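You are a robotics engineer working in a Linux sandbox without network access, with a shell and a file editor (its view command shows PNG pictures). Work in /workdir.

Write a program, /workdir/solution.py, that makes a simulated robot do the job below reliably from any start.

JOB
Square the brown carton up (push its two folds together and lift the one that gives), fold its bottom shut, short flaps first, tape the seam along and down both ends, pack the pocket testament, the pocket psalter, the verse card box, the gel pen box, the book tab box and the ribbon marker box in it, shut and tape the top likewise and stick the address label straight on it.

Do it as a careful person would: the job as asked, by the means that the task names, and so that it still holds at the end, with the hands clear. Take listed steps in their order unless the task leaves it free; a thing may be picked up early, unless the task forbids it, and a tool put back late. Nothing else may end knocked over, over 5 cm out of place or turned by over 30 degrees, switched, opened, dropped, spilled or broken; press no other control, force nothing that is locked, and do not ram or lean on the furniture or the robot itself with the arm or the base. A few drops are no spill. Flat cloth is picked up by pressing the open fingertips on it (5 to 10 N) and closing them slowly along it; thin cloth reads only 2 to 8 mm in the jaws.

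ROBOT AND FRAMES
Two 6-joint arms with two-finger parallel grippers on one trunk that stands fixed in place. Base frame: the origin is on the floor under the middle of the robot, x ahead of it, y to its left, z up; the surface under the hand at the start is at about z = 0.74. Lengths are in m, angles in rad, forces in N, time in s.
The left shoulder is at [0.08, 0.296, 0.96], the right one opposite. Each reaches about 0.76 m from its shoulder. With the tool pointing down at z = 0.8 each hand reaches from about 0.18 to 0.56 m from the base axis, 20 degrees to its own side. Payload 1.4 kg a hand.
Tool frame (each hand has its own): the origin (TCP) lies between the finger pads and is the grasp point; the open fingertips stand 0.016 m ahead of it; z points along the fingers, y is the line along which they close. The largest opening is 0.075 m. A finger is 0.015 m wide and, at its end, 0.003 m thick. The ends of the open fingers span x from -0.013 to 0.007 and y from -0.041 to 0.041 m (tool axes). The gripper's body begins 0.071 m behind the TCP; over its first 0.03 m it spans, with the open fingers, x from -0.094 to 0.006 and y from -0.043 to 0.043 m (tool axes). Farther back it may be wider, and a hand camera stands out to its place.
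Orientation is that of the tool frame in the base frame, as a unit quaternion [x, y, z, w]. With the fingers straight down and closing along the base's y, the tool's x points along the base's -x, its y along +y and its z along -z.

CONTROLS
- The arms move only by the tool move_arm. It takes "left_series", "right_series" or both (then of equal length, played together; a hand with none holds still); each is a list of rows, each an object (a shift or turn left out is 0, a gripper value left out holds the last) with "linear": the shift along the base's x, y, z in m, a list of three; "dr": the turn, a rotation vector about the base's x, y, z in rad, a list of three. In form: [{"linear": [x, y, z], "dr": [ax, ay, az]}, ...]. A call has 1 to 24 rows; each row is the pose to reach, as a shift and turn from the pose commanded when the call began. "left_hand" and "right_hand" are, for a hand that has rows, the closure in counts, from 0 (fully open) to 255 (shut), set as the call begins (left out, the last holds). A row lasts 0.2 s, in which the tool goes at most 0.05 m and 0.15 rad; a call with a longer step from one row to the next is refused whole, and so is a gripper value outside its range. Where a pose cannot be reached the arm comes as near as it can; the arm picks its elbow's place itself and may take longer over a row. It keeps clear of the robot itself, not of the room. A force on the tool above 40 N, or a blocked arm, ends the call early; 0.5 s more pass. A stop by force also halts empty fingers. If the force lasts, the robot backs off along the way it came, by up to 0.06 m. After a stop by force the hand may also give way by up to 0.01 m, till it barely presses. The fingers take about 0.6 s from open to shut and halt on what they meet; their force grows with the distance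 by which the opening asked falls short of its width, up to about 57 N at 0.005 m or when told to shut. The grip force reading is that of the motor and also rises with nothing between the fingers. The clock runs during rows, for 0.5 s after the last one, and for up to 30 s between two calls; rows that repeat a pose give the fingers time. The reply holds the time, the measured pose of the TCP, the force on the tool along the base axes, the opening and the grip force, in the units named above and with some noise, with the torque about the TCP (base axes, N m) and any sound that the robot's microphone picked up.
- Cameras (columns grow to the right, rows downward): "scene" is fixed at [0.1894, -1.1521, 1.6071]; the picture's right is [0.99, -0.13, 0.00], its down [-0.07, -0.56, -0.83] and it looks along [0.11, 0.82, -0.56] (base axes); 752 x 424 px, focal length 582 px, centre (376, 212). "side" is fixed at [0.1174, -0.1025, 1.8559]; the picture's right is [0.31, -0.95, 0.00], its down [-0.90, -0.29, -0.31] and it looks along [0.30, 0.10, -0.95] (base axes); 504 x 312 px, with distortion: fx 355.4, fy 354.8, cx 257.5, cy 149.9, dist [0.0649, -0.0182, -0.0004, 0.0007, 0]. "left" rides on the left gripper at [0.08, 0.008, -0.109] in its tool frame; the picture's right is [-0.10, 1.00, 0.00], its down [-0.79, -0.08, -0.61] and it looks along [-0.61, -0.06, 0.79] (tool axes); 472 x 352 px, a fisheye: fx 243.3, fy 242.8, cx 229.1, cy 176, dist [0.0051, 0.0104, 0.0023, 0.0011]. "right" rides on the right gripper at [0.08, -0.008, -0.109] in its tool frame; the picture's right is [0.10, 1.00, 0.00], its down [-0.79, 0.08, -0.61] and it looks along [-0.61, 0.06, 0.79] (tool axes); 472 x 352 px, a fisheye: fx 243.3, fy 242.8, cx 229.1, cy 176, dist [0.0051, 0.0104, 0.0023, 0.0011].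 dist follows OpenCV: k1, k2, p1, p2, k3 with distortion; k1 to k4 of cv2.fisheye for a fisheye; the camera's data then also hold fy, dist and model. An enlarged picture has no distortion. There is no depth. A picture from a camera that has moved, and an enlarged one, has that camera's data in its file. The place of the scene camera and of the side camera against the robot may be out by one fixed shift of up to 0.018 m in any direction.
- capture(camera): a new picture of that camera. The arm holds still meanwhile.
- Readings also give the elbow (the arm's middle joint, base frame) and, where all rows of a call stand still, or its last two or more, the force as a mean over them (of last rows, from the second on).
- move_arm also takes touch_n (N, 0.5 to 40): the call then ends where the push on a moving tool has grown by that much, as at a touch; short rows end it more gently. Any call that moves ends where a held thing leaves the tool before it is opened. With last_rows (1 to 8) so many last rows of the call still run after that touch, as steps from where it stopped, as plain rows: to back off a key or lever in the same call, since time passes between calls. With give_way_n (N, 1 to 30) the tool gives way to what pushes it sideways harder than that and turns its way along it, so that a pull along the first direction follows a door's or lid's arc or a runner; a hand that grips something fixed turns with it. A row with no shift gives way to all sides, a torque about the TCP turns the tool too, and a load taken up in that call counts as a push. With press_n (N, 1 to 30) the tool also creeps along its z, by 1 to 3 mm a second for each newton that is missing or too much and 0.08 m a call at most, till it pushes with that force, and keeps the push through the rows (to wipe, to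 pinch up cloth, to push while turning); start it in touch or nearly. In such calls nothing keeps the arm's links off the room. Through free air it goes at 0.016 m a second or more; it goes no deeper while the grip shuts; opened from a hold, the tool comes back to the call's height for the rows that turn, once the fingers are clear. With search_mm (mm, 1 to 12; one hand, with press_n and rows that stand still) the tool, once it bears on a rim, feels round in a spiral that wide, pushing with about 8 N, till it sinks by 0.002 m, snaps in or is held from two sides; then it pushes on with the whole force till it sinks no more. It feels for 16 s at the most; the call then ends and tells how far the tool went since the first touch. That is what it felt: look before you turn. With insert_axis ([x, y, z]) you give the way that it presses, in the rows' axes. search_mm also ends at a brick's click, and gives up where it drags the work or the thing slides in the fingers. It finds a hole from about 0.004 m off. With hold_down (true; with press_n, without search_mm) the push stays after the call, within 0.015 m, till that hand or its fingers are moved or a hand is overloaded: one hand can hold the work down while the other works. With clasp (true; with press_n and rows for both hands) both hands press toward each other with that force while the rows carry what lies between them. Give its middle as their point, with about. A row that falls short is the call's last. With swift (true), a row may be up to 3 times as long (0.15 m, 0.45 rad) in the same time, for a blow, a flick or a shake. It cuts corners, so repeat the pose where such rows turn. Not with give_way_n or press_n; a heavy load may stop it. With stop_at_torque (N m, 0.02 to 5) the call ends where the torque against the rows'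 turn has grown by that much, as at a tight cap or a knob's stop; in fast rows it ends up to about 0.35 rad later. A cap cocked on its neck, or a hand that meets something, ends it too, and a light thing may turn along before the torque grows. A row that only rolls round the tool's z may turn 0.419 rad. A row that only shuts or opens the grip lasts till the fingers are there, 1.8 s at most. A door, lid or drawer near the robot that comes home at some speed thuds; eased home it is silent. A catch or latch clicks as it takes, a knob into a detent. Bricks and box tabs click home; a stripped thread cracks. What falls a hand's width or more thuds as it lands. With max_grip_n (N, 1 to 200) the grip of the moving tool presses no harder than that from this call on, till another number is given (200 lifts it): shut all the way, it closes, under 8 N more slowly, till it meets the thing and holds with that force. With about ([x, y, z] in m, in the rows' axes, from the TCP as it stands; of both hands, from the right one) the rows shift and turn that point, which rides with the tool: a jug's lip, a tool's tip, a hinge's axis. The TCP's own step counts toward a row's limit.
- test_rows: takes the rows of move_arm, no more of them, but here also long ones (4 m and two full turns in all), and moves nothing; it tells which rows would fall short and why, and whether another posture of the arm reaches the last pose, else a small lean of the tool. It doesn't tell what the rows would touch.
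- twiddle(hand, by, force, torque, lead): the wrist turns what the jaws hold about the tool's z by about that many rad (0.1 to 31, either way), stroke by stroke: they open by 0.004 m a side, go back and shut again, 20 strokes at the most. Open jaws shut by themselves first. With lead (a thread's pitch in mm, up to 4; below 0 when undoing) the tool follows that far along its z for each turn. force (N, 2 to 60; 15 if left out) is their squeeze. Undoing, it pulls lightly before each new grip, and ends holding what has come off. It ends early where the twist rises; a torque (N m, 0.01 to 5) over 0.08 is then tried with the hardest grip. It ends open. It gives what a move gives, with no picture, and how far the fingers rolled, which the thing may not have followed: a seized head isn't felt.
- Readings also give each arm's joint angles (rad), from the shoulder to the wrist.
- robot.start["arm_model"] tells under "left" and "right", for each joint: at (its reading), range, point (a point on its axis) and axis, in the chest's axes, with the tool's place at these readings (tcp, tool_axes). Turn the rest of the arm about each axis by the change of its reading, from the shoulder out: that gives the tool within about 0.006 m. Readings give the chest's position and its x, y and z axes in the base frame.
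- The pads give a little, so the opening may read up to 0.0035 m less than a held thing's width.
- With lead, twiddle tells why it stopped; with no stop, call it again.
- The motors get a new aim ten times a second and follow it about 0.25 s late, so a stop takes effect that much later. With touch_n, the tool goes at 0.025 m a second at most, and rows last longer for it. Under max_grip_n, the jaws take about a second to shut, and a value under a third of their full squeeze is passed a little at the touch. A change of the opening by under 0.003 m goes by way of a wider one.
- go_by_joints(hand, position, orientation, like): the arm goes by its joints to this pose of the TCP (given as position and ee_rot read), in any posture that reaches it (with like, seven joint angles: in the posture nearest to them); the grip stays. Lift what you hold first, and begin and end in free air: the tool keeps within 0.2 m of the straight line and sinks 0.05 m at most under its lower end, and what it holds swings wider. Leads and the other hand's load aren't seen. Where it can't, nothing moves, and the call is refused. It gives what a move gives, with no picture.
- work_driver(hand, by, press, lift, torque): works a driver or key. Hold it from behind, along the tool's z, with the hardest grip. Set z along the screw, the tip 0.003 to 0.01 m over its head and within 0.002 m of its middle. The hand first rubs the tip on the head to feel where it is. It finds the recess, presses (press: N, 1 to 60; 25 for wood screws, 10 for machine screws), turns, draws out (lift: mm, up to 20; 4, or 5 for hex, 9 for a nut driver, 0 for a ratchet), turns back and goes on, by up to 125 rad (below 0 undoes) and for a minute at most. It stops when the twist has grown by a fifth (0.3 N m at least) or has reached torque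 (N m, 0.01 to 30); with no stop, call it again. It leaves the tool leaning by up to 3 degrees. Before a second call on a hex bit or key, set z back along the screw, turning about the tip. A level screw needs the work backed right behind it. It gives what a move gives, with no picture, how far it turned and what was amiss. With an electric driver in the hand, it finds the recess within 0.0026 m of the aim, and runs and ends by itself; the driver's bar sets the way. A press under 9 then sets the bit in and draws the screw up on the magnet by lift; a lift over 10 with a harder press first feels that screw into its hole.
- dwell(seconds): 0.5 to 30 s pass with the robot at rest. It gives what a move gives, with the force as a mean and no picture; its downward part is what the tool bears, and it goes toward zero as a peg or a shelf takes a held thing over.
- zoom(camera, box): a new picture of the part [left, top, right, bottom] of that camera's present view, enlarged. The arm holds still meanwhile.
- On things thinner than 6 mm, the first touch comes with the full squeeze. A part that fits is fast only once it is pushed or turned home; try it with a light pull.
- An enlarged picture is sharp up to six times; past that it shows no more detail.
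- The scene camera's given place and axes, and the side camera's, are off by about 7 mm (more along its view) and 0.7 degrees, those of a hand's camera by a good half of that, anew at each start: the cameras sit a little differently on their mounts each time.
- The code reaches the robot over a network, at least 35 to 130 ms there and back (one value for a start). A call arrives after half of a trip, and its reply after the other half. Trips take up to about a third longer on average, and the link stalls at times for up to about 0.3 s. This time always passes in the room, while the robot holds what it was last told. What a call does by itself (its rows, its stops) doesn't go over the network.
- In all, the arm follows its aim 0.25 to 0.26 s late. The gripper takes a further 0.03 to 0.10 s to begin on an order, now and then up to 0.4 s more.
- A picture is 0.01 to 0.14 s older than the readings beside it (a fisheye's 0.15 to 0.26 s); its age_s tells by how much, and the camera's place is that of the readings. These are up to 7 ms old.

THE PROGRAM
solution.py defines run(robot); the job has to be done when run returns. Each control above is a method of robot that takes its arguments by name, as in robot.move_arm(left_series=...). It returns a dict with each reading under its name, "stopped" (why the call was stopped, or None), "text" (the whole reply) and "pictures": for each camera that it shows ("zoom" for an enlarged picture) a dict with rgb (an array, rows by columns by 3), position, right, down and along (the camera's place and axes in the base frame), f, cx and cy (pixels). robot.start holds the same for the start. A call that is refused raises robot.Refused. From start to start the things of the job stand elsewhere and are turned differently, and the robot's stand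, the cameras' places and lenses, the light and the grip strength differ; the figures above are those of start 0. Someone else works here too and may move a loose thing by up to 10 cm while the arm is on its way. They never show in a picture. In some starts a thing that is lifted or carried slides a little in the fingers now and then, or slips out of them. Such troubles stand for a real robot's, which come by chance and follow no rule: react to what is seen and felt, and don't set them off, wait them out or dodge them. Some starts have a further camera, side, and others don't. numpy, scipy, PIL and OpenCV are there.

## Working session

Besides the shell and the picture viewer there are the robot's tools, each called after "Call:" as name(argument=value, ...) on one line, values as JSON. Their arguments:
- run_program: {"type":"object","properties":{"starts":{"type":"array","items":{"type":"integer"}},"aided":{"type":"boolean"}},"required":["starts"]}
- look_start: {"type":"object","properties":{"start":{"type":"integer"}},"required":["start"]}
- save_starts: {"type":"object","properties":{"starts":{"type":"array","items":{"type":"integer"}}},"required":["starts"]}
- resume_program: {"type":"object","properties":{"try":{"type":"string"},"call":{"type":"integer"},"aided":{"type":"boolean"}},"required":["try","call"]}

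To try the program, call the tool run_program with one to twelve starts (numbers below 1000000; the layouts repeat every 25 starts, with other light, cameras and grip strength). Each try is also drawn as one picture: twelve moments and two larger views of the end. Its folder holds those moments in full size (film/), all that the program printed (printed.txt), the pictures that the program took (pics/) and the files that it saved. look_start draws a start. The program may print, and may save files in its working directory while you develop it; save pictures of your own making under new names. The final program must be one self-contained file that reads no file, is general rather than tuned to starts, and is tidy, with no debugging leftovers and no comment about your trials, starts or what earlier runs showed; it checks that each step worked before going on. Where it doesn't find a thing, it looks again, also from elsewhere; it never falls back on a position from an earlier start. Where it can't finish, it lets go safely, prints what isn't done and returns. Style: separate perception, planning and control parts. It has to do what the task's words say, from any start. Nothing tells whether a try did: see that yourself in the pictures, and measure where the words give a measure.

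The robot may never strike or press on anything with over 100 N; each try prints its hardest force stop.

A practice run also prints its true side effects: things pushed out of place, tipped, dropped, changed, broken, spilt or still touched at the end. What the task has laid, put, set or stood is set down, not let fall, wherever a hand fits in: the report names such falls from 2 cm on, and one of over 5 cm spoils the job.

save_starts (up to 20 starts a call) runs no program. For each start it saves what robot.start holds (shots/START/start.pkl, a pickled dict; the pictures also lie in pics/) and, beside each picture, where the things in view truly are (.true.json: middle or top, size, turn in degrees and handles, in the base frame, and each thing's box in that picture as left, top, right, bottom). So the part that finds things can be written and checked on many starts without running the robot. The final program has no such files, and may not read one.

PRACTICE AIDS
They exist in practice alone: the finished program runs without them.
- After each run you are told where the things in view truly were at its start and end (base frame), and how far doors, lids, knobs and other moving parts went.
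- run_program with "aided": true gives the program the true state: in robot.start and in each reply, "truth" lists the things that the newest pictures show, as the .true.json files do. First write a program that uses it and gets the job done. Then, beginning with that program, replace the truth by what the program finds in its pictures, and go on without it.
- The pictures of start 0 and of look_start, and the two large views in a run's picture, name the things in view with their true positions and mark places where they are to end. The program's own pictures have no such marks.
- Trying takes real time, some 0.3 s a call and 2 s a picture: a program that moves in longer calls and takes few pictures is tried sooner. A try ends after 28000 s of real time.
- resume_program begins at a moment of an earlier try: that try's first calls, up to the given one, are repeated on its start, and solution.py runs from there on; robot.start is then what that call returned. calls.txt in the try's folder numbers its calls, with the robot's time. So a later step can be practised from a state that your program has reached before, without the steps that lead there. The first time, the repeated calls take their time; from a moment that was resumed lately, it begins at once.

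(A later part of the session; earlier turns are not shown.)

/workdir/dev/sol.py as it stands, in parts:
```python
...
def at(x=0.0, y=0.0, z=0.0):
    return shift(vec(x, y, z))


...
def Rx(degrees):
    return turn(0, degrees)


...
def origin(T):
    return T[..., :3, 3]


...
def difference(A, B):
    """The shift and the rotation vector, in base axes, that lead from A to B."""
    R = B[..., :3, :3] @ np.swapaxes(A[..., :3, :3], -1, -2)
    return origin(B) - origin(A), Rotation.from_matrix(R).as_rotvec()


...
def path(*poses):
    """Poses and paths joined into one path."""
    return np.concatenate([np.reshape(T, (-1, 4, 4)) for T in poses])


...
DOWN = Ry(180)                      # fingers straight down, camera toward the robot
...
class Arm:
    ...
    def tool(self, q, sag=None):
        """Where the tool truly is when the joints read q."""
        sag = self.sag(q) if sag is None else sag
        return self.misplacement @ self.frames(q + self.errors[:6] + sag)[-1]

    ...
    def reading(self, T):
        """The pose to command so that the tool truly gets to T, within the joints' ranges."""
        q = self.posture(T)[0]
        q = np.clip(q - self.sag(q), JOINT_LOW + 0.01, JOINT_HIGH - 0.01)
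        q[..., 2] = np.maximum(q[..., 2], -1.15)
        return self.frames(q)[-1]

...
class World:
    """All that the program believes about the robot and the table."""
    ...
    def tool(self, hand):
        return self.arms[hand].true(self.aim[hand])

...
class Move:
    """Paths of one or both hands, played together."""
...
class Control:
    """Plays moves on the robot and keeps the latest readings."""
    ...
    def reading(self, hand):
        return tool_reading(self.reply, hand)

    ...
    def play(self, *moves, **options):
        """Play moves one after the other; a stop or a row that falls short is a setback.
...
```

```bash
cd /workdir && cat src/70_job.py; cat src/20_arm.py
```

```text
# ======================================================================================
# The job
# ======================================================================================

SWIVEL_GRIP = 12        # so light that the gun's handle turns between the pads
LIGHT_GRIP = 20


class Job:
    """The steps of the job. Each does what is left of it, so that it can be tried again."""

    TRIES = 5

    def __init__(self, robot):
        self.world = World()
        self.control = Control(robot, self.world)
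        self.scout = Scout(self.control)
        self.setbacks = 0               # in the present step
        self.views = []                 # of the carton, after the latest work on it
        self.bare = set()               # the parts of the upper end that still need tape
        self.item = None                # the name of the item that is being packed
        self.item_grip = None           # the left tool in the frame of the item that it holds
        self.way_back = None            # the moves that lead to where the held thing was taken from

    def steps(self):
        goods = [("pack the goods", self.pack)] * len(ITEMS)
        return [("find the things", self.scout.survey), ("square the carton", self.square),
                ("stand it bottom up", partial(self.tumble, 1)), ("fold the bottom", self.fold),
                ("tape the bottom", self.tape), ("stand it upright", partial(self.tumble, 3)), *goods,
                ("fold the top", self.fold), ("tape the top", self.tape), ("stick the label on", self.label)]

    def attempt(self, name, step):
        """Whether the step has worked, at once or after some setbacks."""
        for self.setbacks in range(self.TRIES):
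            try:
                step()
                return True
            except Setback as setback:
                print(f"{name}: {setback}")
                self.recover()
        return False

    def recover(self):
        """After a setback, note what has slipped out of the fingers, and get clear."""
        world, control = self.world, self.control
        control.wait(1)
        for hand in [hand for hand in world.load if control.width(hand) < 0.01]:
            x, y, _ = place(control.tool(hand), all_corners(world.load[hand])).mean(0)
            if hand == "left":
                world.items[self.item], self.item_grip, self.way_back = on_table(x, y), None, None
            else:
                world.gun = on_table(x, y, heading(world.gun_home)) @ at(0.14, -0.05, GUN_HALF_WIDTH)
                world.hold = None
            with suppress(Setback):
                control.release(hand, FULL_OPENING)
        if world.hold is not None:
            with suppress(Setback):
                control.grip("right")
        control.withdraw()

    def approach(self, find, planner, solids):
        """Go to a manoeuvre's start, anew if the thing was moved meanwhile; gives plan and moves."""
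        plan = planner(self.world)
        moves = self.control.begin(plan)
        if not self.scout.stayed(solids, plan.moves["hover"].paths):
            find()
            plan = planner(self.world)
            moves = self.control.begin(plan)
        return plan, moves

    def give_up(self):
        """Put down what the hands hold, and take them away."""
        with suppress(Setback):
            if self.world.hold is not None:
                self.put_gun()
            if self.way_back:
                over, down = self.way_back
                self.control.go(over)
                self.control.play(down)
                self.control.release(*down.paths, FULL_OPENING)
                self.control.play(over)
        with suppress(Setback):
            if self.world.carton:
                self.control.stand_back()

    # ---- the carton ----

    def approach_carton(self, planner):
        return self.approach(self.scout.find_carton, planner, self.world.carton.solids())

    @contextmanager
    def watching(self, wanted, *others):
        """Whatever comes of the work on the carton, see afterwards in which state it is."""
        before = self.world.carton
        try:
            yield
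            self.world.carton = wanted
        except Setback as setback:
            print(setback)
            self.recover()
        self.views = self.scout.find_carton(wanted, before, *others)

    def square(self):
        world, control = self.world, self.control
        if world.carton.wall < 12:
            _, moves = self.approach_carton(partial(plan_crack, most=min(30 + 2 * self.setbacks, 35)))
            with self.watching(replace(world.carton, wall=23)):
                control.play(*moves.values())
            require(world.carton.wall >= 12, "the fold has not given")
        plan, moves = self.approach_carton(plan_raise)
        ground = on_table(origin(world.carton.ground)[0], plan.values["y"])
        with self.watching(Carton(ground, wall=85), Carton(ground, wall=55)):
            control.play(*moves.values())
        require(world.carton.wall > 77, "the walls have sprung back")

    def carry(self, tumbles):
        world = self.world
        plan, moves = self.approach_carton(partial(plan_carry, tumbles=tumbles))
        wanted = replace(world.carton, ground=destination(plan), tumbles=world.carton.tumbles + tumbles, wall=90)
        skewed = [replace(state, ground=state.ground @ Rz(skew), wall=90 - skew)
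                  for state in (wanted, world.carton) for skew in (-22, 22) if state.loose]
        with self.watching(wanted, *skewed):
            self.control.play(*moves.values())
        require(world.carton.tumbles == wanted.tumbles, "the carton has not turned")

    def tumble(self, tumbles):
        world = self.world
        if world.carton.tumbles == 0 and world.carton.wall < 77:
            if abs(heading(world.carton.ground)) > 25:
                self.carry(0)
            self.square()
        while world.carton.tumbles < tumbles:
            self.carry(1)
        for _ in range(3):
            skew = 90 - world.carton.wall
            if abs(skew) < 5 or not world.carton.loose:
                return
            plan, moves = self.approach_carton(partial(plan_true_up, overshoot=np.clip(1.5 * skew, -15, 20)))
            with self.watching(replace(world.carton, ground=destination(plan), wall=90)):
                self.control.play(*moves.values())
        require(abs(90 - world.carton.wall) < 7, "the carton is out of square")

    def seat(self):
        """Bring the carton back to the work place if it has wandered off."""
        if not self.world.load and not at_work_place(self.world):
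            self.carry(0)

    def fold(self):
        world, control = self.world, self.control
        self.seat()
        long_flaps_up = max(world.carton.upper_flaps[:2]) < 25
        moves = self.approach_carton(plan_short_flaps)[1] if long_flaps_up else {}
        unpin = moves.pop("unpin", None)
        states = [world.carton.with_upper_flaps(near, far, 86, 86) for near in (ROOF, 0) for far in (ROOF, 0)]
        with self.watching(*states):
            control.play(*moves.values())
            world.carton = states[-1]
            hover, *moves = plan_long_flaps(world).moves.values()
            if unpin:
                control.go(hover.of("left"))
                control.play(*(replace(move.of("left"), rest=0) for move in moves[:3]), unpin)
                control.go(hover.of("right"))
                control.play(*(move.of("right") for move in moves[:3]), *moves[3:])
            else:
                control.go(hover)
                control.play(*moves)
        require(min(world.carton.upper_flaps) > 25, "a flap still stands up")
        self.bare = {"left end", "seam", "right end"}

    # ---- the tape ----

    def tape(self):
        world, scout = self.world, self.scout
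        if world.hold is None and (self.bare or not self.gun_is_home()):
            self.seat()
            self.take_gun()
        if "right end" in self.bare or (self.bare and not self.flaps_are_held()):
            self.lay(plan_tack)
            self.bare.discard("right end")
        if self.bare:
            self.lay(plan_strip)
            self.bare = scout.bare_parts(self.views)
        if not self.bare:
            if world.hold is not None:
                self.put_gun()
            views = scout.find_carton()
            views.append(scout.look("right", origin(world.carton.mouth @ at(y=-END_WALL)), 0.12, 0.3, 58, 42))
            self.bare = scout.bare_parts(views) - {"left end"}
        require(not self.bare, f"no tape is seen on: {', '.join(self.bare)}")
        require(self.gun_is_home(), "the tape gun is not back in its place")

    def gun_is_home(self):
        offset = inverse(self.world.gun_home @ shift(GUN_BALANCE)) @ self.world.gun @ shift(GUN_BALANCE)
        return norm(origin(offset)) < 0.035 and abs(heading(offset)) < 20

    def take_gun(self):
        world, control, scout = self.world, self.control, self.scout
        left_at_home = self.gun_is_home()
        scout.find_gun()
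        _, moves = self.approach(scout.find_gun, plan_take_gun, gun_solids(world.gun))
        if left_at_home and not self.gun_is_home():
            world.gun_home = world.gun      # someone else has given it a new place
        control.play(moves["lower"])
        control.grasp("right", SWIVEL_GRIP, GUN_HANDLE_THICKNESS)
        world.hold_gun((work_pitch(world) - 4, 0, 0))
        control.play(moves["swivel"])
        control.grip("right")
        control.play(moves["lift"])

    def lay(self, planner):
        world, control = self.world, self.control
        self.scout.find_hold()
        control.stand_back("right")
        plan, moves = self.approach_carton(planner)
        states = [world.carton.with_upper_flaps(near, far, 90, 90) for near in (90, 75) for far in (90, 75)]
        with self.watching(*states):
            control.play(moves.pop("hold"))
            world.carton = states[0]
            control.go(moves["near"])
            control.play(*moves.values(), plan.moves["hover"])
            control.play(*control.begin(plan_strip_end(world)).values())
        require(world.hold is not None, "the tape gun has slipped out of the hand")
        require(self.flaps_are_held(), "the tape does not hold the flaps")

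    def flaps_are_held(self):
        return min(self.world.carton.upper_flaps[:2]) > 85

    def put_gun(self):
        world, control = self.world, self.control
        self.scout.find_hold()
        control.stand_back("left")
        moves = control.begin(plan_put_gun(world))
        control.play(moves["land"])
        control.grip("right", SWIVEL_GRIP)
        control.play(moves["swivel"])
        control.release("right", 0.05)
        world.gun, world.hold = world.gun_home, None
        control.play(moves["free"])
        self.scout.find_gun()

    # ---- the goods and the label ----

    def pack(self):
        world, control, scout = self.world, self.control, self.scout
        if self.item is None:
            self.seat()
            self.item = next_item(world)
        elif self.item_grip is None:
            scout.find_carton()
            scout.find_packed(self.item)
        name = self.item
        if name not in world.packed:
            if self.item_grip is None:
                self.draw_near(name)
                self.pick(name)
            plan, berth = plan_stow(world, name, self.item_grip)
            moves = control.begin(plan)
            control.play(moves["enter"], moves["land"])
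            control.release("left", moves["free"].opening["left"])
            self.item_grip = self.way_back = None
            world.items[name] = world.carton.ground @ at(y=0.25)        # until it is seen inside
            control.play(moves["free"])
            require(scout.find_packed(name, berth), f"the {name} is not to be seen in the carton")
            scout.find_carton()
        self.item = None

    def draw_near(self, name):
        world, control = self.world, self.control
        self.scout.find_item(name)
        for _ in range(4):
            if within_reach(world, name):
                return
            goal = drag_goal(world, name)
            require(goal is not None, f"there is no way to bring the {name} within reach")
            control.play(*control.begin(plan_drag(world, name, goal)).values())
            world.items[name] = goal
            self.scout.find_item(name)

    def pick(self, name):
        world, control = self.world, self.control
        control.begin(plan_pick(world, name))
        require(self.scout.sights(name), f"the {name} is no longer where it was")
        plan = plan_pick(world, name)
        over, down = Move(plan.moves["hover"].paths), control.begin(plan)["lower"]
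        control.play(down)
        control.grasp("left", LIGHT_GRIP, ITEMS[name][1])
        self.item_grip, self.way_back = item_grip(name, plan.values["pitch"], 0), (over, down)
        del world.items[name]
        world.load["left"] = item_solids(name, inverse(self.item_grip))
        control.play(over)

    def label(self):
        world, control, scout = self.world, self.control, self.scout
        self.seat()
        scout.find_label()
        plan, moves = self.approach(scout.find_label, plan_peel, label_solids(world.feeder))
        control.play(moves["enter"])
        control.grip("right", LIGHT_GRIP)
        control.play(moves["peel"])
        *laying, away, dab, free = control.begin(plan_label(world, plan.values["yaw"])).values()
        scout.stayed(label_solids(world.tool("right") @ at(z=0.04)), ["left", "right"])
        control.play(laying[0])
        scout.stayed(label_solids(world.tool("right") @ at(z=0.04)), ["left", "right"])
        control.play(*laying[1:])
        control.go(away)
        control.play(dab, free)
        scout.find_carton()
        scout.label_on_carton()


def run(robot):
    job = Job(robot)
    steps = job.steps()
    while steps and job.attempt(*steps[0]):
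        del steps[0]
    if not steps:
        print("The carton is packed, taped and labelled.")
        return
    job.give_up()
    print("Not done: " + "; ".join(dict.fromkeys(name for name, _ in steps)))
    print("Not packed: " + (", ".join(name for name in ITEMS if name not in job.world.packed) or "nothing"))
# ======================================================================================
# Models: the arms
# ======================================================================================

DOWN = Ry(180)                      # fingers straight down, camera toward the robot
TIP = vec(z=0.015)                  # the fingertips in the tool frame
FROM_TIP = shift(-TIP)
FULL_OPENING = 0.075

JOINT_LOW = np.array([-2.583, -1.536, -1.536, -1.536, -1.536, -2.059])
JOINT_HIGH = np.array([2.583, 2.059, 1.483, 1.536, 1.536, 2.059])
JOINT_STIFFNESS = np.array([280, 280, 280, 13.5, 13.5, 12.0])          # N m / rad
JOINT_FLEX = np.radians([0, 0.045, 0, 0.5, 0.7, 0])                    # unread, per N m
JOINT_PLAY = np.radians([0, 0.25, 0.1, 0.1, 0.1, 0])
LINK_MASSES = ((1, (0, 0, 0.13), 1.4), (2, (0.12, 0, 0.05), 1.0), (3, (0.05, 0, 0.02), 0.45),
               (4, (0.03, 0, 0), 0.4), (5, (0.08, 0, 0), 0.6))
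LINK_OFFSETS = (at(0.02), at(z=0.264), at(0.245, 0, 0.06), at(0.074))
FLANGE = at(0.1663, 0, -0.044) @ Ry(90)


def arm_spheres():
    """Balls that cover an arm: link, centre, radius and the finger (-1, 0, 1) they ride on."""
    rods = [(0, (0, 0, -0.04), (0.01, 0, 0), 0.052, 2, 0),
            (1, (0, 0, 0.05), (0, 0, 0.264), 0.042, 5, 0),
            (2, (0.05, 0, 0.06), (0.245, 0, 0.06), 0.038, 6, 0),
            (3, (0.03, 0, 0.04), (0.03, 0, 0.04), 0.034, 1, 0),
            (3, (0.074, 0, 0.055), (0.074, 0, 0), 0.035, 3, 0),
            (6, (-0.044, 0, -0.14), (-0.044, 0, -0.1), 0.031, 3, 0),
            (6, (-0.083, -0.035, -0.08), (-0.083, 0.035, -0.08), 0.012, 4, 0),
            (6, (-0.005, -0.035, -0.08), (-0.005, 0.035, -0.08), 0.012, 4, 0),
            (6, (0.01, 0, -0.125), (0.06, 0, -0.125), 0.008, 4, 0),
            (6, (0.088, 0, -0.119), (0.088, 0, -0.119), 0.02, 1, 0)]
    for s in (-1, 1):
        rods += [(6, (0, s * 0.002, 0.011), (-0.002, s * 0.008, -0.022), 0.004, 4, s),
                 (6, (-0.004, s * 0.009, -0.036), (-0.004, s * 0.017, -0.06), 0.008, 3, s),
                 (6, (-0.02, s * 0.003, -0.006), (-0.078, s * 0.016, -0.062), 0.006, 5, s)]
    balls = [(link, centre, radius, finger) for link, a, b, radius, count, finger in rods
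             for centre in np.linspace(a, b, count)]
    return [np.array(column) for column in zip(*balls)]


BALL_LINK, BALL_CENTRE, BALL_RADIUS, BALL_FINGER = arm_spheres()
MOVING_BALLS = np.flatnonzero(BALL_LINK > 0)
BODY_BALLS = np.flatnonzero((BALL_LINK > 0) & ((BALL_FINGER == 0) | (BALL_CENTRE[:, 2] < -0.03)))
LIMB_BALLS = np.flatnonzero(BALL_LINK <= 2)[:-1]
TOOL_BALLS = np.flatnonzero(BALL_LINK == 6)[3:]


class Arm:
    """One arm's kinematics, with the errors by which it differs from its readings.

    errors: six joint offsets, the twist of the arm's foot and the twist of its camera.
    """

    ERROR_SPREAD = np.r_[np.radians([1, 1, 1, 3, 3, 3]), [0.012] * 3, np.radians([0.6, 0.6, 0.01]),
                         [0.004] * 3, np.radians([0.4] * 3)]

    def __init__(self, hand, errors=np.zeros(18)):
        self.hand = hand
        self.errors = errors
        self.foot = at(0.06, 0.3 * SIDE[hand], 0.96)
        self.misplacement = self.foot @ twist(errors[6:12]) @ inverse(self.foot)
        self.camera_twist = twist(errors[12:])

    def frames(self, q):
        """The nominal frames of the six links and of the tool."""
        a = np.degrees(np.moveaxis(q, -1, 0))
        frames = [self.foot @ Rz(a[0])]
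        for offset, joint in zip(LINK_OFFSETS, (Ry(a[1]), Ry(a[2]), Ry(a[3]), Rz(-a[4]))):
            frames.append(frames[-1] @ offset @ joint)
        frames.append(frames[-1] @ Rx(a[5]))
        return frames + [frames[-1] @ FLANGE]

    def solve(self, T):
        """Nominal joint angles for a tool pose, and the reach that is left (negative: too far)."""
        wrist = inverse(self.foot) @ T @ inverse(FLANGE)
        x, y, z = np.moveaxis(origin(wrist), -1, 0)
        q1 = np.arctan2(y, x)
        M = Rz(-np.degrees(q1)) @ wrist
        q5 = -np.arcsin(np.clip(M[..., 1, 0], -1, 1))
        pitch = np.arctan2(-M[..., 2, 0], M[..., 0, 0])
        q6 = np.arctan2(-M[..., 1, 2], M[..., 1, 1])
        out, up = np.hypot(x, y) - 0.02 - 0.074 * np.cos(pitch), z + 0.074 * np.sin(pitch)
        upper, fore, span = 0.264, np.hypot(0.245, 0.06), np.hypot(out, up)
        bend = np.arccos(np.clip((span ** 2 - upper ** 2 - fore ** 2) / (2 * upper * fore), -1, 1))
        q2 = np.arctan2(out, up) - np.arctan2(fore * np.sin(bend), upper + fore * np.cos(bend))
        q3 = bend - np.arctan2(0.245, 0.06)
        q4 = (pitch - q2 - q3 + np.pi) % (2 * np.pi) - np.pi
        return np.stack([q1, q2, q3, q4, q5, q6], -1), upper + fore - span

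    @staticmethod
    def torques(frames, link, point, force):
        """The joint torques of a force (base axes) at a point of a link."""
        spot = origin(frames[link]) + rotate(frames[link], point)
        torque = np.zeros(spot.shape[:-1] + (6,))
        for joint, (axis, sign) in enumerate(((2, 1), (1, 1), (1, 1), (1, 1), (2, -1), (0, 1))):
            if joint <= link:
                moment = np.cross(spot - origin(frames[joint]), force)
                torque[..., joint] = sign * (frames[joint][..., :3, axis] * moment).sum(-1)
        return torque

    def sag(self, q):
        """How far the arm's weight bends the joints beyond their readings."""
        frames = self.frames(q)
        load = sum(self.torques(frames, link, centre, (0, 0, -9.81 * mass))
                   for link, centre, mass in LINK_MASSES)
        return JOINT_FLEX * load + JOINT_PLAY * np.tanh(load / 0.05)

    def tool(self, q, sag=None):
        """Where the tool truly is when the joints read q."""
        sag = self.sag(q) if sag is None else sag
        return self.misplacement @ self.frames(q + self.errors[:6] + sag)[-1]

    def posture(self, T):
        """The joint readings, sag aside, of a true tool pose, and their room (rad) to a limit."""
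        q, slack = self.solve(inverse(self.misplacement) @ T)
        q = q - self.errors[:6]
        room = np.minimum(q - JOINT_LOW, JOINT_HIGH - q).min(-1)
        return q, np.minimum(room, 8 * slack)

    def true(self, reading):
        return self.tool(self.solve(reading)[0])

    def reading(self, T):
        """The pose to command so that the tool truly gets to T, within the joints' ranges."""
        q = self.posture(T)[0]
        q = np.clip(q - self.sag(q), JOINT_LOW + 0.01, JOINT_HIGH - 0.01)
        q[..., 2] = np.maximum(q[..., 2], -1.15)
        return self.frames(q)[-1]

    def pressing(self, T, force, point=TIP):
        """The pose to aim at so that the soft arm, held up at T, exerts the force there."""
        q = self.solve(inverse(self.misplacement) @ T)[0]
        frames = self.frames(q)
        bent = self.frames(q + self.torques(frames, 6, point, force) / JOINT_STIFFNESS)
        return T @ inverse(frames[-1]) @ bent[-1]

    def balls(self, q, opening, true=True):
        """The centres of the covering balls, truly or as the robot's own checks see them."""
        frames = np.stack(self.frames(q + self.errors[:6] if true else q), -3)
        frames = (self.misplacement @ frames if true else frames)[..., BALL_LINK, :, :]
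        return origin(frames) + rotate(frames, BALL_CENTRE + vec(y=BALL_FINGER * opening / 2))
```

```bash
cd /workdir && cat dev/rig.py dev/xcrack.py; cat tools/sol; cat src/54_plan_tape.py
```

```text
"""dev wrapper: call counting, snapshots, logging, truth-backed perception"""
import sys;sys.path.insert(0,'/workdir/dev')
import sol,pickle,glob,time,traceback
from sol import *
from fake import explain,fmt
class Proxy:
    def __init__(s,robot,n=0):
        s.r=robot;s.n=n;s.start=robot.start;s.Refused=robot.Refused;s.truth={};s.seen={};s.note(robot.start)
        if 'left_position' not in s.start: s.start=s.dwell(seconds=.5)
    def note(s,r):
        if r.get('truth'): s.seen={t['name']:t for t in r['truth']};s.truth.update(s.seen)
    def __getattr__(s,k):
        def f(**kw):
            r=getattr(s.r,k)(**kw);s.n+=1;s.note(r);return r
        return f
    def state(s,only=None):
        o=[]
        for n,t in sorted(s.seen.items()):
            if 'now' in t:
                if min(abs(t['now']),abs(t['now']-90))>2.5 and 'back wall' not in n and 'right wall' not in n:o.append(''.join(a[0] for a in n.split()[2:4])+f"={t['now']:.0f}")
            elif n in('brown carton',only) or (n=='address label' and len(JOB[0].world.packed)==6 and JOB[0].world.hold is None) or (n=='red tape gun' and JOB[0].world.hold is None):o.append(f"{n.split()[-1]}{t['centre']} y{t['yaw']} t{t['tilt']}")
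        return ' '.join(o)
NAMES={};OPT=dict(shots=(),verbose=True)
_tune=Planner.tune
def tune(self,build,*a,**k):
    t=time.time();p=_tune(self,build,*a,**k);n=build.__qualname__.split('.')[0][5:]
    for key,m in p.moves.items(): m.label=f'{n}.{key}'
    if (p.room<.9 or (n!='look' and OPT['verbose'])) and not (n=='pick' and (a==(0,) or p.room<-1)): print(f' plan {n} {p.room:.2f} {time.time()-t:.1f}s',fmt(p.values),explain(self,p.moves,min(.9,p.room+.1)))
    return p
Planner.tune=tune
def roller(c):
    j=JOB[0]
    if j.world.hold is None:return ' TIP'+''.join(str(np.round(place(inverse(j.world.carton.mouth),[place(c.tool(h),[TIP])[0]])[0]*1e3).astype(int)) for h in HANDS) if OPT.get('tips') else ''
    G=c.tool('right')@inverse(gun_grip(*j.world.hold));M=inverse(j.world.carton.mouth)@G;t=c.robot.seen.get('red tape gun')
    return f" ROLL{np.round(origin(M)*1e3).astype(int)} t{np.degrees(np.arctan2(M[1,0],-M[2,0])):.0f}"+(f" d{np.round((origin(j.S@shift(t['centre']))-origin(G@at(-.1415,.0505)))*1e3).astype(int)}" if t and hasattr(j,'S') else '')
_play=Control.play;_follow=Control.follow;LABS=[]
def play(self,*moves,**o):
    LABS[:]=[getattr(m,'label',None) for m in moves];self.heard=[];_play(self,*moves,**o)
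def follow(self,m,o):
    lab=LABS.pop(0);self.ROWS=OPT.get('trace',{}).get(lab,24);n=len(self.heard)
    try:_follow(self,m,o)
    finally:
        if (lab or o or self.heard[n:]) and OPT['verbose']:
            s=''
            for h in m.paths:
                e=origin(self.tool(h))-origin(path(m.paths[h])[-1]);s+=f" {h[0]}:e{np.round(e*1e3).astype(int)} F{np.round(self.reply[h+'_ft_force']).astype(int)}"+(f" w={self.width(h)}" if o else '')
            print(f"  #{self.robot.n} {lab}{s}{roller(self)}",''.join(h[0] for h in self.heard[n:]).upper(),'|',self.robot.state(OPT.get('item')))
    if lab in OPT.get('hand_shots',()): JOB[0].hands(lab)
    if lab in OPT['shots']: JOB[0].shot(lab)
    if lab in OPT.get('side_shots',()): JOB[0].shot(lab,cam='side')
Control.play=play;Control.follow=follow
_of=Move.of
def of(m,h):
    n=_of(m,h)
    if hasattr(m,'label'):n.label=m.label
    return n
Move.of=of
_send=Control.send
def send(self,rows,o):
    try:_send(self,rows,o)
    finally:self.heard+=[x for l in self.reply['text'].splitlines() if l.startswith('heard:') for x in l[6:].replace(',',' ').split()]
    if self.ROWS<24:
        print('     .',*[f"{h[0]}:e{np.round((origin(self.reading(h))-origin(rows[h][-1]))*1e3).astype(int)} F{np.round(self.reply[h+'_ft_force']).astype(int)}"+(f" q{np.degrees(self.reply[h+'_joint angles']).round().astype(int) if 0 else np.degrees(Arm(h).solve(self.reading(h))[0]).round().astype(int)} dq{np.degrees(Arm(h).solve(self.reading(h))[0]-Arm(h).solve(rows[h][-1])[0])[3:].round().astype(int)}" if OPT.get('joints') else '') for h in rows],roller(self),''.join(h[0] for h in self.heard).upper(),self.robot.state(OPT.get('item')))
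        if OPT.get('film')=='hands':JOB[0].hands('t')
        elif OPT.get('film'):JOB[0].shot('t')
Control.send=send
JOB=[None]
def err(A,B,m=360):return '%d,%d,%d'%(*((origin(A)-origin(B))[:2]*1e3).round(),round((heading(A)-heading(B)+m/2)%m-m/2))
def true_carton(T,tumbles):
    t=T['brown carton'];g=on_table(*t['centre'][:2],(t['yaw']+180)%180-90)@at([0,1,0,-1][tumbles]*HALF_WIDTH)
    f=lambda e:tuple(T.get(f'brown carton {w} {e} flap',{}).get('now',-1) for w in('front','left','back','right'))
    return Carton(getattr(JOB[0],'S',np.eye(4))@g,tumbles,T['brown carton left wall']['now'],f('bottom'),f('top'))
def cs(c):return f"t{c.tumbles} w{c.wall:.0f}"+(' '+'/'.join('%.0f'%a for a in c.upper_flaps) if c.tumbles%2 else '')
Q=[]
def spy(name,show):
    f=getattr(sol,name)
    def g(*a,**k):r=f(*a,**k);Q.append(show(r));return r
    setattr(sol,name,g)
spy('refine',lambda r:'%.2f'%r[1]+('@%.0f'%(1e3*norm(r[0])) if len(r[0])==2 else ''));spy('calibrate',lambda r:'%d views min %.2f med %.2f'%(len(r[2]),r[2].min(),np.median(r[2])));spy('taped_shares',lambda r:fmt({k[0]:v for k,v in r.items()}))
class Eyes(Scout):
    pics=[];depth=0
    def glance(s,h,X,r):
        c=s.cameras[h];p=s.control.zoom(h,c.box(s.world,X,r));s.pics.append(dict(pic=p,cam=pickle.dumps(c),world=pickle.dumps(s.world)));return c.view(s.world,p)
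    def compare(s,name,a,r):
        w=s.world;R=s.control.robot;T=R.truth;j=JOB[0]
        if name=='calibrate':
            if not w.carton:return
            if T:j.S=np.eye(4);j.S=w.carton.ground@inverse(true_carton(T,0).ground)
            return err(w.carton.ground,np.eye(4))+' J '+str(np.degrees([a.errors[3:6] for a in w.arms.values()]).round().astype(int).ravel())
        S=getattr(j,'S',np.eye(4));P=lambda n,yaw=90:S@shift(T[n]['centre'])@Rz(T[n]['yaw']+yaw)
        if name=='find_carton':
            o=f"{err(w.carton.ground,np.eye(4))} {cs(w.carton)}"
            if T:
                t=T['brown carton'];k=[c.tumbles for c in a or[w.carton] if (abs(t['tilt']-90)<30)==c.tumbles%2];c=true_carton(T,(k or[w.carton.tumbles])[0]);o+=f" true {err(w.carton.ground,c.ground)} {cs(c)}"
                if OPT.get('lean') and(r is None or c.tumbles!=w.carton.tumbles or norm(origin(c.ground)-origin(w.carton.ground))>.008 or abs(c.wall-w.carton.wall)>6 or c.tumbles%2 and np.abs(np.subtract(c.upper_flaps,w.carton.upper_flaps)).max()>25):
                    w.carton=c;o+=' LEANED'
            return o
        if name=='find_gun':return 'home '+err(w.gun,w.gun if w.gun_home is None else w.gun_home)+(' true '+err(w.gun,P('red tape gun',0)@at(.1415,-.0505)) if 'red tape gun' in T else '')
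        if name=='find_hold':
            G=s.control.tool('right')@inverse(gun_grip(*w.hold));t=R.seen.get('red tape gun')
            return '%.0f %.0f %.0f'%tuple(w.hold*(1,1e3,1e3))+(f" true {((origin(G@at(-.1415,.0505))-origin(P('red tape gun')))*1e3).round()} tilt {np.degrees(np.arccos(abs(G[2,2]))):.0f}/{t['tilt']} yaw {heading(G):.0f}/{t['yaw']}" if t else '')
        if name=='find_label':return err(w.feeder,P('address label')) if 'address label' in T else ''
        if name=='overview':return ' '.join(err(g,P(n),180) for n,g in w.items.items() if n in T)
        if name=='find_item':OPT['item']=a[0];return err(w.items[a[0]],np.eye(4),180)+(' true '+err(w.items[a[0]],P(a[0]),180) if a[0] in T else '')
        if name=='find_packed':return str(r)+(' '+err(w.packed[a[0]],Rz(90),180)+(' true '+err(w.carton.ground@w.packed[a[0]],P(a[0]),180) if a[0] in T else '') if r else '')
        if name=='sights':return str(r)+(' true '+err(w.items[a[0]],P(a[0]),180) if a[0] in T else '')
        if name=='label_on_carton':return None if r is None else err(r,Rz(90))
        return r
def logged(name):
    def g(s,*a,**k):
        r=e=None;t=time.process_time();n=len(s.pics);before=pickle.dumps(s.world);del Q[:]
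        try:r=getattr(Scout,name)(s,*a,**k)
        except Setback as x:e=x
        R=s.control.robot;o=s.compare(name,a,r);j=JOB[0]
        print(f'  {"?" if e else "*"}{R.n} {name} {o} q',*Q,f'{time.process_time()-t:.0f}s');del Q[:]
        if s.pics[n:]:pickle.dump(dict(pics=s.pics[n:],args=a,truth=R.truth,S=getattr(j,'S',None),before=before,after=pickle.dumps(s.world),reply={k:v for k,v in s.control.reply.items() if k!='pictures'}),open(f'see_{R.n:04d}_{name}.pkl','wb'))
        del s.pics[n:]
        if OPT.get('lean'):
            if name in('stayed','sees_packed'):return True
            if name=='bare_parts':return set()
            if name=='find_carton' and e:return []
        if e:raise e
        return r
    setattr(Eyes,name,g)
for n in('calibrate','stayed','find_carton','bare_parts','find_gun','find_hold','find_label','label_on_carton','overview','find_item','sights','find_packed'):logged(n)
class Dev(Job):
    k=0
    def __init__(s,robot):sol.Scout=lambda c:0;Job.__init__(s,robot);s.scout=Eyes.__new__(Eyes);s.scout.control,s.scout.world=s.control,s.world
    def hands(s,name):
        s.k+=1;cv2.imwrite(f'v{s.k:02d}_{name}.png',np.vstack([s.control.robot.capture(camera=h)['pictures'][h]['rgb'] for h in HANDS])[:,:,::-1])
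    def shot(s,name,X=None,r=.25,cam=None):
        cam=cam or OPT.get('cam','scene');R=s.control.robot
        if cam=='side' and 'side' not in OPT: OPT['side']=R.capture(camera='side')['pictures']['side']
        p=s.scene_data if cam=='scene' else OPT['side'];H,W=p['rgb'].shape[:2];X=origin(s.world.carton.mouth) if X is None else X
        c=(X-p['position'])@np.c_[p['right'],p['down'],p['along']];u=np.array([p['cx'],p['cy']])+p['f']*c[:2]/c[2];r=r*p['f']/c[2]
        z=R.zoom(camera=cam,box=[int(max(0,u[0]-r)),int(max(0,u[1]-r*.8)),int(min(W-1,u[0]+r)),int(min(H-1,u[1]+r*.8))])['pictures']['zoom']
        s.k+=1;cv2.imwrite(f'v{s.k:02d}_{name}.png'.replace(' ',''),z['rgb'][:,:,::-1]);return z
_withdraw=Control.withdraw
def withdraw(c):
    if c.world.carton:JOB[0].shot(f'setback{c.robot.n}',r=.4)
    _withdraw(c)
Control.withdraw=withdraw
def run(robot,src=None,step=0,upto=99,tries=None,**opt):
    OPT.update(opt);R=Proxy(robot);sys.stdout=open('log.txt','w',buffering=1)
    job=JOB[0]=Dev(R)
    if tries:Dev.TRIES=tries
    if src:
        n,truth,job.scout.cameras,st=pickle.load(open(glob.glob(f'/workdir/runs/{src}/snap{step:02d}.pkl')[0],'rb'))
        R.n+=n;R.truth={**truth,**R.truth} if R.truth else {};job.world.__dict__.update(st.pop('world').__dict__);job.__dict__.update(st);job.k=0
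    else: job.scene_data=robot.start['pictures']['scene'];Scout.__init__(job.scout,job.control)
    S=job.steps()
    for i in range(step,len(S)+1):
        pickle.dump((R.n,R.truth,job.scout.cameras,{k:v for k,v in job.__dict__.items() if k not in('control','scout','views')}),open(f'snap{i:02d}.pkl','wb'))
        print(f"== step {i} call {R.n} {job.control.reply['time']:.0f}s cpu {time.process_time():.0f}",S[i][0] if i<len(S) else 'end')
        if i>upto or i==len(S):
            if OPT.get('end'):job.shot('end',cam=OPT['end'])
            break
        try:
            if not job.attempt(*S[i]):print('FAIL gave up');job.give_up();break
        except Exception: print('FAIL',[f'{f.name}:{f.lineno}' for f in traceback.extract_tb(sys.exc_info()[2])][1:],repr(sys.exc_info()[1]));break
    return job
import sys; sys.path.insert(0,'/workdir/dev')
import rig
from sol import *
def go(job,tilt=35,down=5,lp=0,rp=0,lx=0,rx=0,roll=-5,lift=.025,rz=.004,top=30,shots=False,lz=0):
    print('---',tilt,down,lp,rp,lx,rx,roll,lift,rz,lz)
    w,c=job.world,job.control;R=c.robot
    g,(L,Rr)=rig.true_carton(R.truth,0).ground,w.arms.values();dz=[0]
    def onl(y=LEFT_FOLD,z=0.,t=tilt): return g@at(lx,y,z+dz[0]+.005*sin(lp))@Rx(-t)@Ry(-lp)@DOWN@at(y=.002)@FROM_TIP
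    onr=lambda y,z:prop(g@at(rx),y,z,roll,rp)
    def show(s):
        o=s
        for h in HANDS:
            T=inverse(g)@c.tool(h);o+=f" {h[0]}:{np.round(place(T,[TIP])[0]*1e3).astype(int)} t{np.degrees(np.arctan2(T[1,2],-T[2,2])):.0f} F{np.round(rotate(inverse(g),c.reply[h+'_ft_force'])).astype(int)} dq{np.degrees(Arm(h).solve(c.reading(h))[0]-Arm(h).solve(w.aim[h])[0])[3:5].round().astype(int)}"
        return f"{o} w {R.truth['brown carton left wall']['now']} t {R.truth['brown carton']['tilt']}"
    c.go(Move({'left':onl(.126,.05,15),'right':onr(-.274,.05)},opening=dict.fromkeys(HANDS,0.)))
    c.play(Move({'left':onl(.126,.008,15),'right':onr(-.274,rz)},.02))
    c.play(Move({'left':onl(.126,-.001,15)},.004,1));print(show('down'))
    dz[0]=place(c.tool('left'),[TIP])[0][2]-place(onl(.126,0,15),[TIP])[0][2]
    c.play(Move({'left':path(onl(.126,.003,15),onl(z=.003))},.004,1))
    c.play(Move({'left':L.pressing(onl(z=lz),vec(z=-down))},.004,1));print(show('brace'))
    c.play(Move({'right':onr(-.253,rz)},.005,1))
    def squeeze(lift,force):
        push=rotate(g,unit(vec(lx-rx,.37,-lift-.005)))*force
        return {'left':L.pressing(onl(z=lz),-push-vec(z=down)),'right':Rr.pressing(onr(-.256,rz+lift),push)}
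    c.play(Move(squeeze(0,6),.008))
    for f in range(12,top+1,2):
        try:c.play(Move(squeeze(lift,f),.008))
        except Setback as e:print(e);break
        if shots and f==14:
            job.shot('l',origin(g@at(lx,.114)),.035);job.shot('r',origin(g@at(rx,-.26,.03)),.035)
        if R.truth['brown carton left wall']['now']>6:break
    print(show(f'f{f}'))
    c.play(Move(squeeze(0,2),.015),Move({'left':onl(.12,.004),'right':onr(-.272,rz)},.015),Move({'left':onl(.126,.05,15),'right':onr(-.274,.05)}))
    print(R.truth['brown carton left wall']['now'])
#!/bin/bash
# sol 'args': writes a dev solution.py and rebuilds
/workdir/tools/build; printf "import sys; sys.path.insert(0,'/workdir/dev')\nimport rig\ndef run(robot): rig.run(robot,$1)\n" > /workdir/solution.py
# ======================================================================================
# Planning: the tape gun
# ======================================================================================

LEFT_END_PUSH, SEAM_PUSH, RIGHT_END_PUSH = 6.0, 12.0, 9.0      # the roller's, to make the tape stick
END_TILT = 57                       # of the gun, such that the blade stays off the right wall


def bearing_gun(world, gun, grip, force=(0, 0, 0), weight=GUN_WEIGHT):
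    """What to aim at so that the held gun gets to a pose and its roller exerts the force."""
    arm, (roller, balance) = world.arms["right"], place(inverse(grip), [(0, 0, 0), GUN_BALANCE])
    return arm.pressing(arm.pressing(gun @ grip, (0, 0, weight), balance), force, roller)


def work_pitch(world):
    """The least pitch of the grip at which the roller comfortably reaches the left end wall."""
    for pitch in range(148, 169, 4):
        crest = rolling(replace(world, hold=(pitch,)), [(END_WALL + ROLLER, 0, 12, -3.5, 0)])
        if world.arms["right"].posture(crest.paths["right"])[1] > 0.2:
            break
    return pitch


def swivel(gun, hold, pitch, rear, slide, lag):
    """The tool's path from a grip on the lying gun to the hold, the roller's end on the table."""
    share, foot = np.linspace(0, 1, 20), at(ROLLER, 0, -GUN_HALF_WIDTH)
    reared = gun @ at(slide * share) @ foot @ Ry(rear * share) @ inverse(foot)
    return reared @ gun_grip(pitch + (hold[0] - pitch) * share ** lag, hold[1], hold[2] * share)


SWIVEL_RANGES = dict(pitch=(20, -25, 35), rear=(66, 55, 78), slide=(0, -0.03, 0.08), lag=(1, 1, 1.8))


def plan_take_gun(world):
    """Grip the handle lightly and rear the gun up, so that it swivels to the working grip."""
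    arm, hold = world.arms["right"], (work_pitch(world), 0, 0)
    work = dict(touch=("table",), ignore=("gun",))

    def build(**values):
        way = swivel(world.gun, hold, **values)
        return {"hover": Move({"right": at(z=0.06) @ way[0]}, opening={"right": 0.05}),
                "lower": Move({"right": way[0]}, 0.02, 1, touch=("table", "gun")),
                "swivel": Move({"right": arm.pressing(way[1:], (0, 0, GUN_WEIGHT / 2))}, 0.015, 2, **work),
                "lift": Move({"right": at(z=0.06) @ way[-1]}, 0.015, **work)}

    return Planner(world).tune(build, **SWIVEL_RANGES)


def plan_put_gun(world):
    """The reverse of taking it."""
    arm, grip = world.arms["right"], gun_grip(*world.hold)
    work = dict(touch=("table",))

    def build(**values):
        way = swivel(world.gun_home, world.hold, **values)[::-1]
        return {"hover": Move({"right": bearing_gun(world, at(z=0.045) @ way[0] @ inverse(grip), grip)}),
                "land": Move({"right": way[0]}, 0.008, 2, **work),
                "swivel": Move({"right": arm.pressing(way, (0, 0, 1.5))}, 0.015, 2, **work),
                "free": Move({"right": at(z=0.06) @ way[-1]}, 0.03, opening={"right": 0.05}, **work)}

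    return Planner(replace(world, load={})).tune(build, **SWIVEL_RANGES)


def rolling(world, stations, step=0.006, rest=0):
    """Lead the roller through stations (y, z, tilt, force y, force z) in the seam's plane."""
    mouth, grip = world.carton.mouth, gun_grip(*world.hold)
    y, z, tilt, force_y, force_z = np.array(stations, float).T
    gun, force = mouth @ at(0, y, z) @ Ry(90) @ Rz(tilt), rotate(mouth, vec(0, force_y, force_z))
    feel = {"right": Contact(origin(inverse(grip)), origin(gun[-1]), unit(force[-1]))} if force[-1].any() else {}
    return Move({"right": bearing_gun(world, gun, grip, force)}, step, rest, touch=("carton",),
                ignore=("packed",), feel=feel)


def plan_show_gun(world):
    """Hold the gun over the seam."""
    def build(y, tilt):
        return {"hover": Move(rolling(world, [(y, 0.095, tilt, 0, 0)]).paths)}

    return Planner(world).tune(build, y=(-0.04, -0.12, 0), tilt=(40, 20, 60))


def run_out(world, start_y, start_tilt, run_tilt):
    """Set the roller down on the seam, and roll it to the right end and off it."""
    y, tilt = np.linspace((start_y, start_tilt), (0.008 - END_WALL, run_tilt), 4).T
    moves = {"touch": rolling(world, [(start_y, ROLLER, start_tilt, 0, force) for force in (0, -4)], rest=1),
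             "press": rolling(world, [(start_y, ROLLER, start_tilt, 0, -SEAM_PUSH)], 0.008, 1)}
    for leg in range(4):
        moves[f"roll {leg}"] = rolling(world, [(y[leg], ROLLER, tilt[leg], 0, -SEAM_PUSH)])
    moves["over"] = rolling(world, [(-END_WALL - 0.008, ROLLER + 0.004, END_TILT, 0, -2),
                                    (-END_WALL - ROLLER - 0.012, ROLLER, END_TILT, 0, 0)])
    return moves


def plan_tack(world):
    """Two fingertips shut the long flaps while a short strip is laid toward the right."""
    mouth, left = world.carton.mouth, world.arms["left"]

    def build(hold_y, hold_lean, start_y, run_tilt):
        def fingers(z, force):
            tool = mouth @ at(0, hold_y, z) @ Rx(-hold_lean) @ Rz(-90) @ DOWN @ FROM_TIP
            return left.pressing(tool, vec(z=-np.asarray(force)))

        return {"hover": Move({"left": fingers(0.085, 0)}, opening={"left": 0.066}),
                "hold": Move({"left": fingers([0.05, 0.025, 0], [0, 6, 18])}, 0.008, 1, touch=("carton",)),
                "near": rolling(world, [(start_y, 0.06, run_tilt, 0, 0)]),
                **run_out(world, start_y, run_tilt, run_tilt)}

    shut = replace(world, carton=world.carton.with_upper_flaps(90, 90, 90, 90))
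    return Planner(shut).tune(build, hold_y=(0.08, 0.06, 0.09), hold_lean=(40, 25, 55),
                              start_y=(0, -0.025, 0.02), run_tilt=(45, 25, 60))


def plan_strip(world):
    """The left hand steadies the carton while a strip is laid up the left wall and along the seam."""
    mouth, left = world.carton.mouth, world.arms["left"]
    wall = END_WALL + ROLLER

    def build(hold_y, hold_yaw, hold_lean, tilt, run_tilt):
        spread = min(0.07, 0.018 / max(abs(sin(hold_yaw)), 0.1))

        def fingers(z, force):
            tool = mouth @ at(-0.06, hold_y, z) @ Rz(hold_yaw) @ Ry(-hold_lean) @ DOWN @ FROM_TIP
            return left.pressing(tool, vec(z=-np.asarray(force)))

        return {"hover": Move({"left": fingers(0.04, 0)}, opening={"left": spread}),
                "hold": Move({"left": fingers([0.005, 0], [0, 19])}, 0.008, 1, touch=("carton",)),
                "near": rolling(world, [(0, 0.05, run_tilt, 0, 0), (wall + 0.02, 0.035, tilt + 10, 0, 0),
                                        (wall + 0.02, -0.046, tilt, 0, 0)], 0.02),
                "meet": rolling(world, [(wall, -0.046, tilt, -3, 0)], rest=1),
                "set": rolling(world, [(wall, -0.046, tilt, -LEFT_END_PUSH, 0)], rest=1),
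                "up": rolling(world, [(wall, -0.01, tilt, -LEFT_END_PUSH, 0)]),
                "crest": rolling(world, [(wall + 0.006, -0.002, tilt, 0, 0),
                                         (wall + 0.006, ROLLER + 0.008, tilt, 0, 0),
                                         (END_WALL - 0.008, ROLLER + 0.008, tilt, 0, 0)]),
                **run_out(world, END_WALL - 0.008, tilt, run_tilt)}

    return Planner(world).tune(build, hold_y=(0.065, -0.02, 0.075), hold_yaw=(-30, -60, 10),
                               hold_lean=(70, 35, 72), tilt=(10, 5, 13), run_tilt=(45, 25, 60))


def plan_strip_end(world):
    """The left hand backs the carton up while the strip is led down the right wall and cut."""
    mouth, left = world.carton.mouth, world.arms["left"]
    wall = -END_WALL - ROLLER

    def build(lean, depth, tilt):
        def fingers(gap, force, lift=0.0):
            tool = (mouth @ at(0, END_WALL + gap, lift - depth) @ Rx(-lean) @ Rz(90) @ DOWN
                    @ at(0.004) @ FROM_TIP)
            return left.pressing(tool, rotate(mouth, vec(y=-force)))

        def both(gap, z, tilt, force, step=0.006, rest=1):
            move = rolling(world, [(wall - gap, z, tilt, force, 0)], step, rest)
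            return replace(move, paths={**move.paths, "left": fingers(0.003 + gap / 2, 0.9 * force)})

        return {"hover": Move({"left": fingers(0.025, 0, 0.01)}, opening={"left": 0.07}),
                "round": both(0.012, -0.02, tilt, 0, 0.008, 0),
                "near": both(0, -0.02, tilt, 0, 0.008, 0),
                "meet": both(0, -0.02, tilt, 3),
                "set": both(0, -0.014, tilt, 0.7 * RIGHT_END_PUSH),
                "press": both(0, -0.012, tilt, RIGHT_END_PUSH),
                "down": both(0, -0.053, tilt, RIGHT_END_PUSH),
                "cut": both(0, -0.056, 32, 5, 0.012),
                "off": both(0.04, -0.05, 35, 0, 0.015, 0),
                "up": rolling(world, [(wall - 0.035, 0.03, 45, 0, 0)], 0.02)}

    return Planner(world).tune(build, lean=(55, 40, 75), depth=(0.03, 0.018, 0.04), tilt=(END_TILT, 52, 65))
```

```bash
cd /workdir && tools/bak pre083 && cat > solution.py <<'E'
import sys; sys.path.insert(0,'/workdir/dev')
from sol import *
def run(robot):
    w=World();c=Control(robot,w);h='right'
    def show(s):
        d=difference(w.aim[h],c.reading(h));print(s,(d[0]*1e3).round(1),np.degrees(d[1]).round(1),c.reply['time'],c.reply['stopped'])
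    def joints(T):
        c.reply=robot.go_by_joints(hand=h,position=origin(T).tolist(),orientation=Rotation.from_matrix(T[:3,:3]).as_quat().tolist());w.aim[h]=T
    A=at(.3,-.2,.9)@Rx(30)@DOWN
    c.play(Move({h:A},rest=1));show('free')
    joints(w.aim[h]);show('joints same');print(c.reply['text'][:300])
    c.play(Move({h:w.tool(h)},rest=1));show('still')
    c.play(Move({h:at(z=.03)@A}),Move({h:A}));show('updown')
    w.aim[h]=at(.01,.005,0)@w.aim[h];show('spoiled')
    joints(w.aim[h]);show('joints')
    c.play(Move({h:w.tool(h)},rest=1));show('still')
    c.play(Move({h:at(z=.03)@A}),Move({h:A}));show('updown')
    try:c.play(Move({h:at(.5,0,0)@A}))
    except Setback as e:print(e)
    show('far');print(c.reply['text'][:600])
    c.play(Move({h:at(z=.03)@A}),Move({h:A}));show('updown')
E
tools/build
```

```text
(no output)
```

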